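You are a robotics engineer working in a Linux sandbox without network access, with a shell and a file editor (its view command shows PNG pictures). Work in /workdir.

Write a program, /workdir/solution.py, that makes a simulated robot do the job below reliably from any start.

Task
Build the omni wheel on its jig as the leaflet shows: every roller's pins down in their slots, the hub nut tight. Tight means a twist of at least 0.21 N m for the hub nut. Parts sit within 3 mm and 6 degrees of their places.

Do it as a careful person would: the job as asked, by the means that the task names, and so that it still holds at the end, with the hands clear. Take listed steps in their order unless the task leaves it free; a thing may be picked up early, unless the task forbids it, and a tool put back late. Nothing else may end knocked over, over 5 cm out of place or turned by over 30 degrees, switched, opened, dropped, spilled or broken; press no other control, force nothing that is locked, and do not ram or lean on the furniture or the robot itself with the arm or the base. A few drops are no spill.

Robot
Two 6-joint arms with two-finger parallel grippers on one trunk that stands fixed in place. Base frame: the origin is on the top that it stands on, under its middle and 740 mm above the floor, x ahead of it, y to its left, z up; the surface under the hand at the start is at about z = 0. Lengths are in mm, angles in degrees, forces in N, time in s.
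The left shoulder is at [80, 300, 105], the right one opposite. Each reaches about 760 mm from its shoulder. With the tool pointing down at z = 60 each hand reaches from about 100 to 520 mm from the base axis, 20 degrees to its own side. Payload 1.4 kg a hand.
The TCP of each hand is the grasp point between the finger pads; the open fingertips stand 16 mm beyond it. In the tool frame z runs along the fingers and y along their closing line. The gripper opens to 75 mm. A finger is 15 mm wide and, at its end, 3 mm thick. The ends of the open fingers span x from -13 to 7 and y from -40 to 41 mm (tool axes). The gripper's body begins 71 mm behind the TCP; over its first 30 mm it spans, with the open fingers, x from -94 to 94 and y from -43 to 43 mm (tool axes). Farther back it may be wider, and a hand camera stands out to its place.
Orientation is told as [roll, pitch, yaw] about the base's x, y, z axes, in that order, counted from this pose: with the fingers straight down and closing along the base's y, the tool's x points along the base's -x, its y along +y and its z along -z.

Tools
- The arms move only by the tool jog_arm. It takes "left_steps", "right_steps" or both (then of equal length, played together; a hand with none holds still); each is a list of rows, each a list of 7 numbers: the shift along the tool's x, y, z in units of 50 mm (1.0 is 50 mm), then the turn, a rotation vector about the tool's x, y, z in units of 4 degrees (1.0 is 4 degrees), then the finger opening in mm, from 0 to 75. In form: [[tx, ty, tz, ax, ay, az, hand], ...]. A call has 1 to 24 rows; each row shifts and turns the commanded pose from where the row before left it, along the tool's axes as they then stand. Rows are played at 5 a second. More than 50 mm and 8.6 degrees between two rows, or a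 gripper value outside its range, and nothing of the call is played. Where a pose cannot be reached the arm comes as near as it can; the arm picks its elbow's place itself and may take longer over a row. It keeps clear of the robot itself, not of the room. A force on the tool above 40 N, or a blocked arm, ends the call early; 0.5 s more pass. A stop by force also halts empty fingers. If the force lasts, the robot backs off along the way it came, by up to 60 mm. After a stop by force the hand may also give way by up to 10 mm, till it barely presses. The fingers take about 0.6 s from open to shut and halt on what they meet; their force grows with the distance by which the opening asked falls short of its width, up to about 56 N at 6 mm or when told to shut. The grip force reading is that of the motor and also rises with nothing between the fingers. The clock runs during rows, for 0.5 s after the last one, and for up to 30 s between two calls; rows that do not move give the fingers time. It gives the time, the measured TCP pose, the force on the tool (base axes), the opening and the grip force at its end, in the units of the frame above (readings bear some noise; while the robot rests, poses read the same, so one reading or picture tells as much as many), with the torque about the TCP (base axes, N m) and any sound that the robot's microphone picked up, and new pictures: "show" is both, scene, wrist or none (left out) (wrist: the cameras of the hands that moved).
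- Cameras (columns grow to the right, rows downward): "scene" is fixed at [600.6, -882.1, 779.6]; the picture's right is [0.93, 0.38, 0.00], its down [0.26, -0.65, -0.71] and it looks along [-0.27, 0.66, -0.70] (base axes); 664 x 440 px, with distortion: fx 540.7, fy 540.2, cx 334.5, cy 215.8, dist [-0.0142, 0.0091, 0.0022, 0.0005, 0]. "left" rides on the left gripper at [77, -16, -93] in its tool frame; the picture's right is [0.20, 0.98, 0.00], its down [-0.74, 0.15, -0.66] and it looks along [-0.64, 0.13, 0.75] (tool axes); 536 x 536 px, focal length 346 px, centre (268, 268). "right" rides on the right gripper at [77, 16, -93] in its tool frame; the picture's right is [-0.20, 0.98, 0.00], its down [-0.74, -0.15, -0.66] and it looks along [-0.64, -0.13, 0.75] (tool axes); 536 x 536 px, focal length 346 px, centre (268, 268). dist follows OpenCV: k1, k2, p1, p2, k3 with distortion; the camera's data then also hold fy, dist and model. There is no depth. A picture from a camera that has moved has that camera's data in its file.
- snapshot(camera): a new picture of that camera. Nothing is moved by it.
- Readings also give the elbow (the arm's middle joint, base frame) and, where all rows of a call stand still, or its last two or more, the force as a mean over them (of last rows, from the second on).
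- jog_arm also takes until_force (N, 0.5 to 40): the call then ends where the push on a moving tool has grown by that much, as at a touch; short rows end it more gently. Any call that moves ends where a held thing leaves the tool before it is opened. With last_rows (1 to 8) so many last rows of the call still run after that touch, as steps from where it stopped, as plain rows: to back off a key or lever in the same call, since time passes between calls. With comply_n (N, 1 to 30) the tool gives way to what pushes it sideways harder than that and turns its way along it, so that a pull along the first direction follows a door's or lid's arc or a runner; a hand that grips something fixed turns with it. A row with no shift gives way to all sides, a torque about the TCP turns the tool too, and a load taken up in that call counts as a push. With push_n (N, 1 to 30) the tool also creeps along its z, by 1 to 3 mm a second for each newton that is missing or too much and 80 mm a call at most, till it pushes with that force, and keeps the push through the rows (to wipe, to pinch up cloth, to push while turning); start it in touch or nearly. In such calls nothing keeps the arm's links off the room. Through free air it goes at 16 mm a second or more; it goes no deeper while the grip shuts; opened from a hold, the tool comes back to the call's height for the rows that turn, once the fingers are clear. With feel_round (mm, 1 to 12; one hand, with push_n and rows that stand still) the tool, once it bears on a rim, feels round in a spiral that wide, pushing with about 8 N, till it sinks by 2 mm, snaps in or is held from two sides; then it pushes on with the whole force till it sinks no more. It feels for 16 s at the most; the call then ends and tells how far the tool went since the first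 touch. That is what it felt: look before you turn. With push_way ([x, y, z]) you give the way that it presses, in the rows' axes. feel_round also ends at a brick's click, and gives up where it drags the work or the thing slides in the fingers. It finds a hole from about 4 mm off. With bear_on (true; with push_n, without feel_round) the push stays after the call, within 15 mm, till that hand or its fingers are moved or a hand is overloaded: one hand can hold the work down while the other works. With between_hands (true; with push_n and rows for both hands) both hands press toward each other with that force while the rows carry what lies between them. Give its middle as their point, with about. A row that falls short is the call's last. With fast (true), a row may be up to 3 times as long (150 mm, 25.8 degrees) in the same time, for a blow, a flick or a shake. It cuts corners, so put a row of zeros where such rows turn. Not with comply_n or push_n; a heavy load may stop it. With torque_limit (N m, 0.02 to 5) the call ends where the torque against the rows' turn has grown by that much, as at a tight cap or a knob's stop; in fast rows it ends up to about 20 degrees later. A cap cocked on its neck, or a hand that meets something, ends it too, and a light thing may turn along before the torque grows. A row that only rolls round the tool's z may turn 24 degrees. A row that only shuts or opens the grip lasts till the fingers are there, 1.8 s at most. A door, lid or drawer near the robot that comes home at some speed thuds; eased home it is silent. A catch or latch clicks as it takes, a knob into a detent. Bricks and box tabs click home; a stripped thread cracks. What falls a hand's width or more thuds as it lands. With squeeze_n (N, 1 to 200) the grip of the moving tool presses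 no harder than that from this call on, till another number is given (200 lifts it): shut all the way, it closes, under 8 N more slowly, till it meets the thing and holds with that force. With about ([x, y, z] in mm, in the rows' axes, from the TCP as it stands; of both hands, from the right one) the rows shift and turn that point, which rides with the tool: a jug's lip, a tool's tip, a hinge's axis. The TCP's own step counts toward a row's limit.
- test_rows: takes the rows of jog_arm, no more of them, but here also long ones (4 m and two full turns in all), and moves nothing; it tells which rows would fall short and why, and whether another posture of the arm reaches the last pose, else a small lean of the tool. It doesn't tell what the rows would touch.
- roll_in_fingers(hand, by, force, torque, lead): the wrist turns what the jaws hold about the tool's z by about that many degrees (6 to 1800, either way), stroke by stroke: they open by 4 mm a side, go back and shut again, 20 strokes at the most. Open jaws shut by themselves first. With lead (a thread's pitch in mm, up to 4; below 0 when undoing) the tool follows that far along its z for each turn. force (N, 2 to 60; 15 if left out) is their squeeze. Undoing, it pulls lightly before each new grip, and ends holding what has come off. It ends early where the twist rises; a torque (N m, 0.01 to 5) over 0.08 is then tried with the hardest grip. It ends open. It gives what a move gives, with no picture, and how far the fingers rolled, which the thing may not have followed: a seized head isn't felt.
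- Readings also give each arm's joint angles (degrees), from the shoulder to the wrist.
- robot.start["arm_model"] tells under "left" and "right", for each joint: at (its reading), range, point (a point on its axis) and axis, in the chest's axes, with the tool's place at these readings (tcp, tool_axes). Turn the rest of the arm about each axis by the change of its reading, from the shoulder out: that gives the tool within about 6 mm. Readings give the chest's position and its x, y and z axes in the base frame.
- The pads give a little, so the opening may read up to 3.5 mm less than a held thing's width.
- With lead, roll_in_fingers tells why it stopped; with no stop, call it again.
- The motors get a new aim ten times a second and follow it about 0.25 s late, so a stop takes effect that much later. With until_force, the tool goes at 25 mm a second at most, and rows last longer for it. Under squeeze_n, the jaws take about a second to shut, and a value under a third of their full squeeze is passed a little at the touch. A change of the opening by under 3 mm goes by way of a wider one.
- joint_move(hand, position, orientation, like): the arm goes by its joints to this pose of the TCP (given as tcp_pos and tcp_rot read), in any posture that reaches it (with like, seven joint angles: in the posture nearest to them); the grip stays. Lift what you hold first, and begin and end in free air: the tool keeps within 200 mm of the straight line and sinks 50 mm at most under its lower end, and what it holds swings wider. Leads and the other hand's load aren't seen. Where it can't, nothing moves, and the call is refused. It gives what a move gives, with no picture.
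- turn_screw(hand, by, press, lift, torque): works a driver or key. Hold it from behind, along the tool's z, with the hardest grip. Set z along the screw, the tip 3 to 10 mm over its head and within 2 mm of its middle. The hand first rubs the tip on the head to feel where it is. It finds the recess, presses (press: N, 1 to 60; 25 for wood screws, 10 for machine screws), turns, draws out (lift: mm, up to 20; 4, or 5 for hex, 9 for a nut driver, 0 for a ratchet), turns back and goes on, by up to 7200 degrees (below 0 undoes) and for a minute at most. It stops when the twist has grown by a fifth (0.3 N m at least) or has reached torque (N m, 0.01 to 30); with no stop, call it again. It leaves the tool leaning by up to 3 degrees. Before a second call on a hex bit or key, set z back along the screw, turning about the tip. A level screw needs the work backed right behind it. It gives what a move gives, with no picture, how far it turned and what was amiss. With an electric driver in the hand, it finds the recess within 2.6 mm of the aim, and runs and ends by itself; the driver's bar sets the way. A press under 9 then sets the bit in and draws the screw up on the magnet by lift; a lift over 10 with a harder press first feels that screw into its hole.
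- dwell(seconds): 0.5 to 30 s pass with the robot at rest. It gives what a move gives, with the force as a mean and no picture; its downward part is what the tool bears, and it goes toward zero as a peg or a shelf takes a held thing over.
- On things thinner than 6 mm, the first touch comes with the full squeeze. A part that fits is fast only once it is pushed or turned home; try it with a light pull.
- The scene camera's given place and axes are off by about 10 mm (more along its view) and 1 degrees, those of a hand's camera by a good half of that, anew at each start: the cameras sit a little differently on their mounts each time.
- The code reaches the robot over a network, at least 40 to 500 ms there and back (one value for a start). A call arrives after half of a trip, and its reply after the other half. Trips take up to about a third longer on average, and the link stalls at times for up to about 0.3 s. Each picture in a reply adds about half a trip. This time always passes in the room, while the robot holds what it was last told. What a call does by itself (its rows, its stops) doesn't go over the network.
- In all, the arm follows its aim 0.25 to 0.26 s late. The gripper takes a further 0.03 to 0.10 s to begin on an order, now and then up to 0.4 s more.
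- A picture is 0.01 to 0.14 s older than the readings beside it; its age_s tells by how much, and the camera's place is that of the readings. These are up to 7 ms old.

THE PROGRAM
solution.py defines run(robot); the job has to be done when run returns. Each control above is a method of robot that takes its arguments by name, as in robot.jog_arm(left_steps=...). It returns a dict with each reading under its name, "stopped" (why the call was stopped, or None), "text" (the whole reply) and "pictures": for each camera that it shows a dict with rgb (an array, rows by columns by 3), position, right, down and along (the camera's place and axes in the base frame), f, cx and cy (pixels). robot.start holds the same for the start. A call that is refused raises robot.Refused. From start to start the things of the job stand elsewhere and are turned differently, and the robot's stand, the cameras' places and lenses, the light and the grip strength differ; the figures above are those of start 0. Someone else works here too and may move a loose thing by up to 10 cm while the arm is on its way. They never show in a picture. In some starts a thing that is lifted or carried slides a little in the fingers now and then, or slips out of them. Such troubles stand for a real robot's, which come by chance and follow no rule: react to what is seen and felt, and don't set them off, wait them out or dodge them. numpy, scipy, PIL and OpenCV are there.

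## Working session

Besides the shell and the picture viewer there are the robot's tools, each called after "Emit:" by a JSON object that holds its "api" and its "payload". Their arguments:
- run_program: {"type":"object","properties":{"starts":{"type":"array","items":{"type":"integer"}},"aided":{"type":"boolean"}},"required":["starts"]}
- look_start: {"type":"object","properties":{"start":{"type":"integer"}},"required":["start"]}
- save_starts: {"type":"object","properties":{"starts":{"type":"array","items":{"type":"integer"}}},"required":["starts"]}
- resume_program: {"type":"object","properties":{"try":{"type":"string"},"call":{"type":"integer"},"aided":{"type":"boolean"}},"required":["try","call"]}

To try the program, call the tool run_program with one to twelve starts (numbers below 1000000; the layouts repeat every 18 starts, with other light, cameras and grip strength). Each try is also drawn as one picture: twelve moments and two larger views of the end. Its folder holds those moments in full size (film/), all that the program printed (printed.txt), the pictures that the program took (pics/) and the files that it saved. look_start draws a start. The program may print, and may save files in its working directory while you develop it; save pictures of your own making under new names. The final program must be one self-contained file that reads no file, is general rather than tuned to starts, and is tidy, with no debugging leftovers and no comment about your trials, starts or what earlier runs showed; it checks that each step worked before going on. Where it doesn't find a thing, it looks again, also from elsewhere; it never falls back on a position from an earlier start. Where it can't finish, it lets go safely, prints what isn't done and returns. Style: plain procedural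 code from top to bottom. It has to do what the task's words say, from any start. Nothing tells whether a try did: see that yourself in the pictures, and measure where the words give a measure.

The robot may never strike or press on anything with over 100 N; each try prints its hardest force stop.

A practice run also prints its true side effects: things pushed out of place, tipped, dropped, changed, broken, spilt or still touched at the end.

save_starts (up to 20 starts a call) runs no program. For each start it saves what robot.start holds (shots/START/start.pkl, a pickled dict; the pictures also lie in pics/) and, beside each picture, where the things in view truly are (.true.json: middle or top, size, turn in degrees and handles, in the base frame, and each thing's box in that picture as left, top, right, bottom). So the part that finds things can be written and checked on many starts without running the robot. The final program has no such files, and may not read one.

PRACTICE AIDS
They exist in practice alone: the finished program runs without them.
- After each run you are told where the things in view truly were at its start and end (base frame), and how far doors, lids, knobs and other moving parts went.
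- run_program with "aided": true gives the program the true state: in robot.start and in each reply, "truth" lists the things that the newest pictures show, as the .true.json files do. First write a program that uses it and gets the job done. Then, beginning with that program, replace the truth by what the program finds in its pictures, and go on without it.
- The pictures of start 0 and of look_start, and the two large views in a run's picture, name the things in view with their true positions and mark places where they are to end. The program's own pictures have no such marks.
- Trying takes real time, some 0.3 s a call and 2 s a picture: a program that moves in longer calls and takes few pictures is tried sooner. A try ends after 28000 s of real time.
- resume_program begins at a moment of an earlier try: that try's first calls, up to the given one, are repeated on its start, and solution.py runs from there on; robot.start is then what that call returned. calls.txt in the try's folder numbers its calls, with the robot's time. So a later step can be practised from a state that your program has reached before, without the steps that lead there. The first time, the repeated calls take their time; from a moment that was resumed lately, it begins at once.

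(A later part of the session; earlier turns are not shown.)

Emit:
{"api": "run_program", "payload": {"starts": [136,137,138,139,140,141,142,143,144,145,146,147]}}

```text
start 136: the program ran to its end; ended at 917 s after 498 calls; force stops 0; side effects: none; picture: runs/045_start136/film.png
truly, at the start (base frame, mm): middle spoke plate middle [553.0, 268.0, 16.0], turned -124.0 degrees; cover plate middle [312.0, -81.0, 10.0], turned -72.0 degrees; roller middle [431.0, 323.0, 16.0], turned -161.0 degrees; roller middle [387.0, 308.0, 16.0], turned -161.0 degrees; roller middle [344.0, 293.0, 16.0], turned -161.0 degrees; roller middle [300.0, 277.0, 16.0], turned -161.0 degrees; roller middle [257.0, 262.0, 16.0], turned -161.0 degrees; roller middle [249.0, 66.0, 16.0], turned -148.0 degrees; roller middle [210.0, 42.0, 16.0], turned -148.0 degrees; roller middle [170.0, 18.0, 16.0], turned -148.0 degrees; roller middle [131.0, -6.0, 16.0], turned -148.0 degrees; roller middle [92.0, -30.0, 16.0], turned -148.0 degrees; hub nut middle [185.0, -212.0, 8.0], turned 151.0 degrees; roller holder middle [344.0, 293.0, 9.0], turned -161.0 degrees; wheel hub middle [383.0, 114.0, 72.0], turned -135.0 degrees; leaflet middle [569.0, -120.0, 133.0], turned -139.0 degrees
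truly, at the end (base frame, mm): middle spoke plate middle [382.0, 113.0, 70.0], turned -136.0 degrees; cover plate middle [382.0, 112.0, 88.0], turned -64.0 degrees; roller middle [403.0, 69.0, 51.0], turned -64.0 degrees; roller middle [339.0, 137.0, 51.0], turned 152.0 degrees; roller middle [346.0, 80.0, 51.0], turned -137.0 degrees; roller middle [430.0, 120.0, 51.0], turned -173.0 degrees; roller middle [361.0, 157.0, 75.0], turned -64.0 degrees; roller middle [373.0, 65.0, 75.0], turned -100.0 degrees; roller middle [417.0, 147.0, 75.0], turned -136.0 degrees; roller middle [391.0, 161.0, 51.0], turned -101.0 degrees; roller middle [333.0, 107.0, 75.0], turned -172.0 degrees; roller middle [425.0, 90.0, 75.0], turned -28.0 degrees; hub nut middle [382.0, 113.0, 105.0], turned 146.0 degrees; roller holder middle [345.0, 293.0, 9.0], turned -161.0 degrees; roller holder middle [174.0, 19.0, 9.0], turned -148.0 degrees; leaflet middle [569.0, -120.0, 133.0], turned -139.0 degrees
The wheel is built; the nut took a twist of 0.49 N m.

start 137: the program ran to its end; ended at 969 s after 530 calls; force stops 0; side effects: none; picture: runs/045_start137/film.png
truly, at the start (base frame, mm): middle spoke plate middle [317.0, 79.0, 16.0], turned -59.0 degrees; cover plate middle [549.0, -252.0, 10.0], turned -8.0 degrees; roller middle [88.0, 39.0, 16.0], turned -44.0 degrees; roller middle [121.0, 7.0, 16.0], turned -44.0 degrees; roller middle [154.0, -25.0, 16.0], turned -44.0 degrees; roller middle [187.0, -57.0, 16.0], turned -44.0 degrees; roller middle [220.0, -89.0, 16.0], turned -44.0 degrees; roller middle [364.0, -275.0, 16.0], turned -44.0 degrees; roller middle [397.0, -306.0, 16.0], turned -44.0 degrees; roller middle [430.0, -338.0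, 16.0], turned -44.0 degrees; roller middle [464.0, -370.0, 16.0], turned -44.0 degrees; roller middle [497.0, -401.0, 16.0], turned -44.0 degrees; hub nut middle [500.0, -62.0, 8.0], turned -52.0 degrees; roller holder middle [430.0, -338.0, 9.0], turned -44.0 degrees; wheel hub middle [381.0, -112.0, 72.0], turned -45.0 degrees; roller holder middle [154.0, -25.0, 9.0], turned -44.0 degrees
truly, at the end (base frame, mm): middle spoke plate middle [382.0, -113.0, 70.0], turned -120.0 degrees; cover plate middle [383.0, -112.0, 88.0], turned 24.0 degrees; roller middle [406.0, -70.0, 75.0], turned 60.0 degrees; roller middle [430.0, -123.0, 75.0], turned -11.0 degrees; roller middle [334.0, -104.0, 51.0], turned -12.0 degrees; roller middle [358.0, -156.0, 51.0], turned -119.0 degrees; roller middle [426.0, -93.0, 51.0], turned 24.0 degrees; roller middle [415.0, -150.0, 51.0], turned -48.0 degrees; roller middle [349.0, -77.0, 75.0], turned -48.0 degrees; roller middle [387.0, -162.0, 75.0], turned -83.0 degrees; roller middle [337.0, -133.0, 75.0], turned 24.0 degrees; roller middle [376.0, -65.0, 51.0], turned -84.0 degrees; hub nut middle [382.0, -113.0, 105.0], turned -33.0 degrees; roller holder middle [155.0, -25.0, 9.0], turned -44.0 degrees; roller holder middle [432.0, -339.0, 9.0], turned -44.0 degrees; wheel hub middle [381.0, -112.0, 72.0], turned -47.0 degrees
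The wheel is built; the nut took a twist of 0.54 N m.

start 138: the program ran to its end; ended at 1047 s after 577 calls; force stops 0; side effects: none; picture: runs/045_start138/film.png
truly, at the start (base frame, mm): middle spoke plate middle [302.0, 20.0, 16.0], turned -59.0 degrees; cover plate middle [642.0, -339.0, 10.0], turned 173.0 degrees; roller middle [170.0, -79.0, 16.0], turned -82.0 degrees; roller middle [176.0, -124.0, 16.0], turned -82.0 degrees; roller middle [183.0, -170.0, 16.0], turned -82.0 degrees; roller middle [189.0, -215.0, 16.0], turned -82.0 degrees; roller middle [195.0, -261.0, 16.0], turned -82.0 degrees; roller middle [362.0, -276.0, 16.0], turned -54.0 degrees; roller middle [389.0, -314.0, 16.0], turned -54.0 degrees; roller middle [416.0, -351.0, 16.0], turned -54.0 degrees; roller middle [443.0, -388.0, 16.0], turned -54.0 degrees; roller middle [470.0, -426.0, 16.0], turned -54.0 degrees; hub nut middle [519.0, -172.0, 8.0], turned -35.0 degrees; roller holder middle [416.0, -351.0, 9.0], turned -54.0 degrees; wheel hub middle [416.0, -147.0, 72.0], turned -45.0 degrees; roller holder middle [183.0, -170.0, 9.0], turned -82.0 degrees
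truly, at the end (base frame, mm): middle spoke plate middle [418.0, -148.0, 70.0], turned -120.0 degrees; cover plate middle [417.0, -150.0, 88.0], turned -120.0 degrees; roller middle [394.0, -191.0, 51.0], turned -119.0 degrees; roller middle [412.0, -100.0, 51.0], turned -83.0 degrees; roller middle [373.0, -168.0, 75.0], turned 24.0 degrees; roller middle [465.0, -159.0, 75.0], turned 168.0 degrees; roller middle [423.0, -197.0, 75.0], turned -84.0 degrees; roller middle [385.0, -112.0, 75.0], turned -48.0 degrees; roller middle [370.0, -139.0, 51.0], turned -11.0 degrees; roller middle [442.0, -106.0, 75.0], turned -120.0 degrees; hub nut middle [417.0, -149.0, 105.0], turned -132.0 degrees; roller holder middle [417.0, -352.0, 9.0], turned -54.0 degrees; leaflet middle [560.0, 116.0, 133.0], turned -50.0 degrees; roller holder middle [183.0, -171.0, 9.0], turned -82.0 degrees; wheel hub middle [416.0, -147.0, 72.0], turned -47.0 degrees
The wheel is built; the nut took a twist of 0.47 N m.

start 139: the program ran to its end; ended at 1036 s after 569 calls; force stops 0; side effects: none; picture: runs/045_start139/film.png
truly, at the start (base frame, mm): middle spoke plate middle [370.0, 41.0, 16.0], turned -19.0 degrees; cover plate middle [616.0, -197.0, 10.0], turned -47.0 degrees; roller middle [166.0, 28.0, 16.0], turned -50.0 degrees; roller middle [195.0, -7.0, 16.0], turned -50.0 degrees; roller middle [225.0, -42.0, 16.0], turned -50.0 degrees; roller middle [254.0, -77.0, 16.0], turned -50.0 degrees; roller middle [284.0, -113.0, 16.0], turned -50.0 degrees; roller middle [507.0, -280.0, 16.0], turned -46.0 degrees; roller middle [538.0, -313.0, 16.0], turned -46.0 degrees; roller middle [570.0, -346.0, 16.0], turned -46.0 degrees; roller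 middle [602.0, -380.0, 16.0], turned -46.0 degrees; roller middle [634.0, -413.0, 16.0], turned -46.0 degrees; hub nut middle [461.0, -373.0, 8.0], turned 43.0 degrees; leaflet middle [602.0, 100.0, 133.0], turned -42.0 degrees; roller holder middle [225.0, -42.0, 9.0], turned -50.0 degrees; roller holder middle [570.0, -346.0, 9.0], turned -46.0 degrees
truly, at the end (base frame, mm): middle spoke plate middle [417.0, -149.0, 70.0], turned -49.0 degrees; cover plate middle [418.0, -150.0, 88.0], turned -49.0 degrees; roller middle [370.0, -137.0, 51.0], turned -13.0 degrees; roller middle [392.0, -191.0, 51.0], turned -121.0 degrees; roller middle [413.0, -100.0, 51.0], turned -85.0 degrees; roller middle [386.0, -112.0, 75.0], turned -49.0 degrees; roller middle [462.0, -130.0, 51.0], turned -157.0 degrees; roller middle [373.0, -168.0, 75.0], turned -157.0 degrees; roller middle [442.0, -107.0, 75.0], turned -121.0 degrees; roller middle [465.0, -160.0, 75.0], turned -13.0 degrees; roller middle [422.0, -197.0, 75.0], turned -85.0 degrees; hub nut middle [417.0, -148.0, 105.0], turned 29.0 degrees; leaflet middle [602.0, 100.0, 133.0], turned -42.0 degrees; roller holder middle [225.0, -43.0, 9.0], turned -50.0 degrees; wheel hub middle [416.0, -147.0, 72.0], turned -49.0 degrees
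The wheel is built; the nut took a twist of 0.55 N m.

start 140: the program ran to its end; ended at 853 s after 476 calls; force stops 0; side effects: none; picture: runs/045_start140/film.png
truly, at the start (base frame, mm): middle spoke plate middle [257.0, -5.0, 16.0], turned -32.0 degrees; cover plate middle [566.0, -294.0, 10.0], turned -54.0 degrees; roller middle [82.0, -70.0, 16.0], turned -38.0 degrees; roller middle [118.0, -99.0, 16.0], turned -38.0 degrees; roller middle [154.0, -127.0, 16.0], turned -38.0 degrees; roller middle [190.0, -155.0, 16.0], turned -38.0 degrees; roller middle [226.0, -184.0, 16.0], turned -38.0 degrees; roller middle [386.0, -321.0, 16.0], turned -40.0 degrees; roller middle [421.0, -351.0, 16.0], turned -40.0 degrees; roller middle [457.0, -380.0, 16.0], turned -40.0 degrees; roller middle [492.0, -410.0, 16.0], turned -40.0 degrees; roller middle [527.0, -439.0, 16.0], turned -40.0 degrees; hub nut middle [212.0, -404.0, 8.0], turned 154.0 degrees; roller holder middle [456.0, -380.0, 9.0], turned -40.0 degrees; wheel hub middle [345.0, -218.0, 72.0], turned -45.0 degrees; roller holder middle [154.0, -127.0, 9.0], turned -38.0 degrees
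truly, at the end (base frame, mm): middle spoke plate middle [346.0, -219.0, 70.0], turned 24.0 degrees; cover plate middle [347.0, -220.0, 88.0], turned -48.0 degrees; roller middle [370.0, -177.0, 75.0], turned -120.0 degrees; roller middle [313.0, -183.0, 75.0], turned -48.0 degrees; roller middle [301.0, -239.0, 75.0], turned -156.0 degrees; roller middle [351.0, -267.0, 75.0], turned -84.0 degrees; roller middle [394.0, -229.0, 75.0], turned -12.0 degrees; roller middle [391.0, -200.0, 51.0], turned -156.0 degrees; roller middle [341.0, -171.0, 51.0], turned -84.0 degrees; roller middle [298.0, -209.0, 51.0], turned -12.0 degrees; roller middle [379.0, -256.0, 51.0], turned -48.0 degrees; roller middle [322.0, -262.0, 51.0], turned 59.0 degrees; hub nut middle [346.0, -219.0, 105.0], turned 79.0 degrees; roller holder middle [156.0, -128.0, 9.0], turned -38.0 degrees; wheel hub middle [345.0, -218.0, 72.0], turned -48.0 degrees
The wheel is built; the nut took a twist of 0.49 N m.

start 141: the program ran to its end; ended at 1198 s after 566 calls; force stops 0; side effects: none; picture: runs/045_start141/film.png
truly, at the start (base frame, mm): middle spoke plate middle [232.0, 141.0, 16.0], turned 35.0 degrees; cover plate middle [481.0, 142.0, 10.0], turned 95.0 degrees; roller middle [199.0, -67.0, 16.0], turned -22.0 degrees; roller middle [241.0, -84.0, 16.0], turned -22.0 degrees; roller middle [284.0, -101.0, 16.0], turned -22.0 degrees; roller middle [327.0, -119.0, 16.0], turned -22.0 degrees; roller middle [369.0, -136.0, 16.0], turned -22.0 degrees; roller middle [467.0, -136.0, 16.0], turned 11.0 degrees; roller middle [512.0, -127.0, 16.0], turned 11.0 degrees; roller middle [557.0, -119.0, 16.0], turned 11.0 degrees; roller middle [603.0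, -110.0, 16.0], turned 11.0 degrees; roller middle [648.0, -101.0, 16.0], turned 11.0 degrees; hub nut middle [742.0, 240.0, 8.0], turned -52.0 degrees; leaflet middle [400.0, 355.0, 133.0], turned -3.0 degrees; wheel hub middle [399.0, 40.0, 72.0], turned 0.0 degrees; roller holder middle [284.0, -101.0, 9.0], turned -22.0 degrees
truly, at the end (base frame, mm): middle spoke plate middle [400.0, 40.0, 70.0], turned 69.0 degrees; cover plate middle [401.0, 41.0, 88.0], turned 69.0 degrees; roller middle [387.0, 87.0, 75.0], turned 105.0 degrees; roller middle [417.0, 86.0, 51.0], turned 70.0 degrees; roller middle [413.0, -7.0, 51.0], turned -75.0 degrees; roller middle [382.0, -6.0, 75.0], turned -111.0 degrees; roller middle [362.0, 70.0, 51.0], turned -39.0 degrees; roller middle [437.0, 9.0, 75.0], turned -39.0 degrees; roller middle [359.0, 13.0, 51.0], turned 34.0 degrees; roller middle [351.0, 42.0, 75.0], turned 177.0 degrees; roller middle [441.0, 66.0, 75.0], turned 33.0 degrees; hub nut middle [400.0, 40.0, 105.0], turned -119.0 degrees; leaflet middle [336.0, 345.0, 133.0], turned -12.0 degrees; wheel hub middle [399.0, 40.0, 72.0], turned -2.0 degrees; roller holder middle [286.0, -102.0, 9.0], turned -22.0 degrees; roller holder middle [559.0, -118.0, 9.0], turned 11.0 degrees
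The wheel is built; the nut took a twist of 0.52 N m.

start 142: the program ran to its end; ended at 1041 s after 540 calls; force stops 0; side effects: none; picture: runs/045_start142/film.png
truly, at the start (base frame, mm): middle spoke plate middle [341.0, -1.0, 16.0], turned -60.0 degrees; cover plate middle [565.0, -299.0, 10.0], turned -46.0 degrees; roller middle [116.0, -162.0, 16.0], turned -12.0 degrees; roller middle [161.0, -171.0, 16.0], turned -12.0 degrees; roller middle [206.0, -180.0, 16.0], turned -12.0 degrees; roller middle [251.0, -190.0, 16.0], turned -12.0 degrees; roller middle [296.0, -199.0, 16.0], turned -12.0 degrees; roller middle [353.0, -298.0, 16.0], turned -61.0 degrees; roller middle [375.0, -338.0, 16.0], turned -61.0 degrees; roller middle [397.0, -378.0, 16.0], turned -61.0 degrees; roller middle [420.0, -418.0, 16.0], turned -61.0 degrees; roller middle [442.0, -458.0, 16.0], turned -61.0 degrees; hub nut middle [777.0, -272.0, 8.0], turned -158.0 degrees; roller holder middle [397.0, -378.0, 9.0], turned -61.0 degrees; wheel hub middle [416.0, -147.0, 72.0], turned -45.0 degrees; roller holder middle [206.0, -180.0, 9.0], turned -12.0 degrees
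truly, at the end (base frame, mm): middle spoke plate middle [417.0, -149.0, 70.0], turned -48.0 degrees; cover plate middle [418.0, -150.0, 88.0], turned -48.0 degrees; roller middle [441.0, -107.0, 75.0], turned 60.0 degrees; roller middle [465.0, -159.0, 75.0], turned 168.0 degrees; roller middle [393.0, -191.0, 51.0], turned -119.0 degrees; roller middle [422.0, -198.0, 75.0], turned -84.0 degrees; roller middle [385.0, -112.0, 75.0], turned -48.0 degrees; roller middle [412.0, -100.0, 51.0], turned -83.0 degrees; roller middle [373.0, -169.0, 75.0], turned -156.0 degrees; roller middle [370.0, -138.0, 51.0], turned -11.0 degrees; roller middle [450.0, -185.0, 51.0], turned -48.0 degrees; roller middle [462.0, -129.0, 51.0], turned 25.0 degrees; hub nut middle [417.0, -149.0, 105.0], turned -172.0 degrees; roller holder middle [396.0, -378.0, 9.0], turned -61.0 degrees; roller holder middle [207.0, -180.0, 9.0], turned -12.0 degrees; wheel hub middle [416.0, -148.0, 72.0], turned -47.0 degrees
The wheel is built; the nut took a twist of 0.45 N m.

start 143: the program ran to its end; ended at 954 s after 495 calls; force stops 0; side effects: none; picture: runs/045_start143/film.png
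truly, at the start (base frame, mm): middle spoke plate middle [528.0, 313.0, 16.0], turned 59.0 degrees; cover plate middle [259.0, -18.0, 10.0], turned 148.0 degrees; roller middle [493.0, 457.0, 16.0], turned -165.0 degrees; roller middle [448.0, 445.0, 16.0], turned -165.0 degrees; roller middle [404.0, 433.0, 16.0], turned -165.0 degrees; roller middle [359.0, 421.0, 16.0], turned -165.0 degrees; roller middle [315.0, 409.0, 16.0], turned -165.0 degrees; roller middle [189.0, 184.0, 16.0], turned -153.0 degrees; roller middle [148.0, 163.0, 16.0], turned -153.0 degrees; roller middle [107.0, 142.0, 16.0], turned -153.0 degrees; roller middle [66.0, 121.0, 16.0], turned -153.0 degrees; hub nut middle [179.0, -171.0, 8.0], turned -97.0 degrees; wheel hub middle [383.0, 185.0, 72.0], turned -135.0 degrees; roller holder middle [404.0, 433.0, 9.0], turned -165.0 degrees; roller holder middle [148.0, 163.0, 9.0], turned -153.0 degrees; leaflet middle [557.0, -73.0, 133.0], turned -138.0 degrees
truly, at the end (base frame, mm): middle spoke plate middle [382.0, 184.0, 70.0], turned 7.0 degrees; cover plate middle [381.0, 185.0, 88.0], turned 151.0 degrees; roller middle [373.0, 136.0, 75.0], turned 79.0 degrees; roller middle [418.0, 217.0, 75.0], turned 43.0 degrees; roller middle [340.0, 208.0, 51.0], turned 150.0 degrees; roller middle [430.0, 189.0, 51.0], turned 7.0 degrees; roller middle [392.0, 232.0, 51.0], turned 78.0 degrees; roller middle [402.0, 139.0, 51.0], turned -65.0 degrees; roller middle [346.0, 151.0, 51.0], turned -138.0 degrees; roller middle [334.0, 178.0, 75.0], turned -173.0 degrees; roller middle [361.0, 228.0, 75.0], turned -65.0 degrees; roller middle [425.0, 160.0, 75.0], turned 151.0 degrees; hub nut middle [382.0, 184.0, 105.0], turned -78.0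 degrees; roller holder middle [404.0, 433.0, 9.0], turned -165.0 degrees; leaflet middle [557.0, -73.0, 133.0], turned -138.0 degrees; roller holder middle [150.0, 164.0, 9.0], turned -153.0 degrees
The wheel is built; the nut took a twist of 0.46 N m.

start 144: the program ran to its end; ended at 1085 s after 582 calls; force stops 0; side effects: none; picture: runs/045_start144/film.png
truly, at the start (base frame, mm): middle spoke plate middle [311.0, -1.0, 16.0], turned 127.0 degrees; cover plate middle [575.0, -194.0, 10.0], turned -48.0 degrees; roller middle [183.0, -127.0, 16.0], turned -47.0 degrees; roller middle [215.0, -161.0, 16.0], turned -47.0 degrees; roller middle [246.0, -195.0, 16.0], turned -47.0 degrees; roller middle [277.0, -229.0, 16.0], turned -47.0 degrees; roller middle [308.0, -262.0, 16.0], turned -47.0 degrees; roller middle [463.0, -328.0, 16.0], turned -32.0 degrees; roller middle [502.0, -352.0, 16.0], turned -32.0 degrees; roller middle [541.0, -376.0, 16.0], turned -32.0 degrees; roller middle [580.0, -400.0, 16.0], turned -32.0 degrees; roller middle [619.0, -425.0, 16.0], turned -32.0 degrees; hub nut middle [614.0, -293.0, 8.0], turned 165.0 degrees; wheel hub middle [416.0, -147.0, 72.0], turned -45.0 degrees; roller holder middle [541.0, -376.0, 9.0], turned -32.0 degrees; roller holder middle [246.0, -195.0, 9.0], turned -47.0 degrees
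truly, at the end (base frame, mm): middle spoke plate middle [417.0, -149.0, 70.0], turned 97.0 degrees; cover plate middle [418.0, -150.0, 88.0], turned -47.0 degrees; roller middle [450.0, -185.0, 51.0], turned -47.0 degrees; roller middle [423.0, -197.0, 75.0], turned -83.0 degrees; roller middle [393.0, -191.0, 51.0], turned -119.0 degrees; roller middle [373.0, -169.0, 75.0], turned -155.0 degrees; roller middle [385.0, -113.0, 75.0], turned -47.0 degrees; roller middle [465.0, -158.0, 75.0], turned -11.0 degrees; roller middle [441.0, -106.0, 75.0], turned 61.0 degrees; hub nut middle [417.0, -149.0, 105.0], turned 151.0 degrees; roller holder middle [247.0, -196.0, 9.0], turned -48.0 degrees; leaflet middle [582.0, 113.0, 133.0], turned -42.0 degrees
The wheel is built; the nut took a twist of 0.52 N m.

start 145: the program ran to its end; ended at 1228 s after 583 calls; force stops 0; side effects: none; picture: runs/045_start145/film.png
truly, at the start (base frame, mm): middle spoke plate middle [366.0, 158.0, 16.0], turned 132.0 degrees; cover plate middle [449.0, -333.0, 10.0], turned -2.0 degrees; roller middle [160.0, 67.0, 16.0], turned -93.0 degrees; roller middle [158.0, 21.0, 16.0], turned -93.0 degrees; roller middle [156.0, -25.0, 16.0], turned -93.0 degrees; roller middle [154.0, -71.0, 16.0], turned -93.0 degrees; roller middle [152.0, -117.0, 16.0], turned -93.0 degrees; roller middle [287.0, -324.0, 16.0], turned -86.0 degrees; roller middle [290.0, -370.0, 16.0], turned -86.0 degrees; roller middle [293.0, -416.0, 16.0], turned -86.0 degrees; roller middle [296.0, -462.0, 16.0], turned -86.0 degrees; roller middle [298.0, -507.0, 16.0], turned -86.0 degrees; hub nut middle [414.0, -501.0, 8.0], turned -162.0 degrees; wheel hub middle [340.0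, -199.0, 72.0], turned -90.0 degrees; roller holder middle [293.0, -416.0, 9.0], turned -86.0 degrees; leaflet middle [621.0, -227.0, 133.0], turned -90.0 degrees
truly, at the end (base frame, mm): middle spoke plate middle [340.0, -200.0, 70.0], turned -21.0 degrees; cover plate middle [341.0, -199.0, 88.0], turned 51.0 degrees; roller middle [343.0, -152.0, 75.0], turned -93.0 degrees; roller middle [295.0, -183.0, 75.0], turned -21.0 degrees; roller middle [309.0, -238.0, 75.0], turned 51.0 degrees; roller middle [366.0, -242.0, 75.0], turned -58.0 degrees; roller middle [387.0, -189.0, 75.0], turned -165.0 degrees; roller middle [314.0, -159.0, 51.0], turned -57.0 degrees; roller middle [337.0, -249.0, 51.0], turned -93.0 degrees; roller middle [371.0, -162.0, 51.0], turned -129.0 degrees; roller middle [293.0, -213.0, 51.0], turned -165.0 degrees; hub nut middle [340.0, -200.0, 105.0], turned -147.0 degrees; roller holder middle [156.0, -26.0, 9.0], turned -93.0 degrees; roller holder middle [294.0, -416.0, 9.0], turned -86.0 degrees
The wheel is built; the nut took a twist of 0.46 N m.

start 146: the program ran to its end; ended at 973 s after 509 calls; force stops 0; side effects: none; picture: runs/045_start146/film.png
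truly, at the start (base frame, mm): middle spoke plate middle [606.0, 301.0, 16.0], turned -8.0 degrees; cover plate middle [315.0, 1.0, 10.0], turned -1.0 degrees; roller middle [555.0, 461.0, 16.0], turned -156.0 degrees; roller middle [513.0, 442.0, 16.0], turned -156.0 degrees; roller middle [471.0, 423.0, 16.0], turned -156.0 degrees; roller middle [429.0, 404.0, 16.0], turned -156.0 degrees; roller middle [387.0, 385.0, 16.0], turned -156.0 degrees; roller middle [266.0, 144.0, 16.0], turned -165.0 degrees; roller middle [221.0, 133.0, 16.0], turned -165.0 degrees; roller middle [177.0, 121.0, 16.0], turned -165.0 degrees; roller middle [132.0, 109.0, 16.0], turned -165.0 degrees; roller middle [88.0, 97.0, 16.0], turned -165.0 degrees; hub nut middle [345.0, -170.0, 8.0], turned 57.0 degrees; wheel hub middle [383.0, 185.0, 72.0], turned -135.0 degrees; roller holder middle [471.0, 423.0, 9.0], turned -156.0 degrees; roller holder middle [177.0, 121.0, 9.0], turned -165.0 degrees
truly, at the end (base frame, mm): middle spoke plate middle [381.0, 184.0, 70.0], turned 6.0 degrees; cover plate middle [382.0, 183.0, 88.0], turned -65.0 degrees; roller middle [417.0, 217.0, 75.0], turned 42.0 degrees; roller middle [345.0, 151.0, 51.0], turned -138.0 degrees; roller middle [361.0, 229.0, 75.0], turned -66.0 degrees; roller middle [333.0, 178.0, 75.0], turned -174.0 degrees; roller middle [371.0, 136.0, 75.0], turned -101.0 degrees; roller middle [424.0, 159.0, 75.0], turned -30.0 degrees; roller middle [430.0, 189.0, 51.0], turned -174.0 degrees; roller middle [401.0, 139.0, 51.0], turned -66.0 degrees; roller middle [339.0, 208.0, 51.0], turned -30.0 degrees; hub nut middle [382.0, 184.0, 105.0], turned 66.0 degrees; leaflet middle [582.0, -36.0, 133.0], turned -133.0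 degrees; roller holder middle [471.0, 423.0, 9.0], turned -156.0 degrees; roller holder middle [177.0, 121.0, 9.0], turned -165.0 degrees
The wheel is built; the nut took a twist of 0.48 N m.

start 147: the program ran to its end; ended at 1023 s after 538 calls; force stops 0; side effects: none; picture: runs/045_start147/film.png
truly, at the start (base frame, mm): middle spoke plate middle [674.0, 277.0, 16.0], turned -129.0 degrees; cover plate middle [299.0, -38.0, 10.0], turned 24.0 degrees; roller middle [421.0, 325.0, 16.0], turned -145.0 degrees; roller middle [384.0, 298.0, 16.0], turned -145.0 degrees; roller middle [346.0, 272.0, 16.0], turned -145.0 degrees; roller middle [309.0, 245.0, 16.0], turned -145.0 degrees; roller middle [271.0, 219.0, 16.0], turned -145.0 degrees; roller middle [227.0, 163.0, 16.0], turned -133.0 degrees; roller middle [196.0, 129.0, 16.0], turned -133.0 degrees; roller middle [165.0, 96.0, 16.0], turned -133.0 degrees; roller middle [133.0, 62.0, 16.0], turned -133.0 degrees; roller middle [102.0, 28.0, 16.0], turned -133.0 degrees; hub nut middle [77.0, -89.0, 8.0], turned -26.0 degrees; roller holder middle [346.0, 272.0, 9.0], turned -145.0 degrees; wheel hub middle [383.0, 114.0, 72.0], turned -135.0 degrees; roller holder middle [165.0, 96.0, 9.0], turned -133.0 degrees
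truly, at the end (base frame, mm): middle spoke plate middle [382.0, 113.0, 70.0], turned -136.0 degrees; cover plate middle [382.0, 115.0, 88.0], turned 80.0 degrees; roller middle [346.0, 80.0, 51.0], turned -136.0 degrees; roller middle [333.0, 107.0, 75.0], turned -173.0 degrees; roller middle [361.0, 157.0, 75.0], turned -65.0 degrees; roller middle [372.0, 65.0, 75.0], turned -100.0 degrees; roller middle [430.0, 120.0, 51.0], turned -172.0 degrees; roller middle [339.0, 136.0, 51.0], turned -28.0 degrees; roller middle [403.0, 69.0, 51.0], turned -64.0 degrees; roller middle [417.0, 147.0, 75.0], turned -136.0 degrees; roller middle [424.0, 90.0, 75.0], turned -28.0 degrees; hub nut middle [382.0, 113.0, 105.0], turned -176.0 degrees; roller holder middle [347.0, 272.0, 9.0], turned -145.0 degrees; roller holder middle [164.0, 97.0, 9.0], turned -133.0 degrees; wheel hub middle [383.0, 114.0, 72.0], turned -136.0 degrees; leaflet middle [636.0, -58.0, 133.0], turned -140.0 degrees
The wheel is built; the nut took a twist of 0.55 N m.
```

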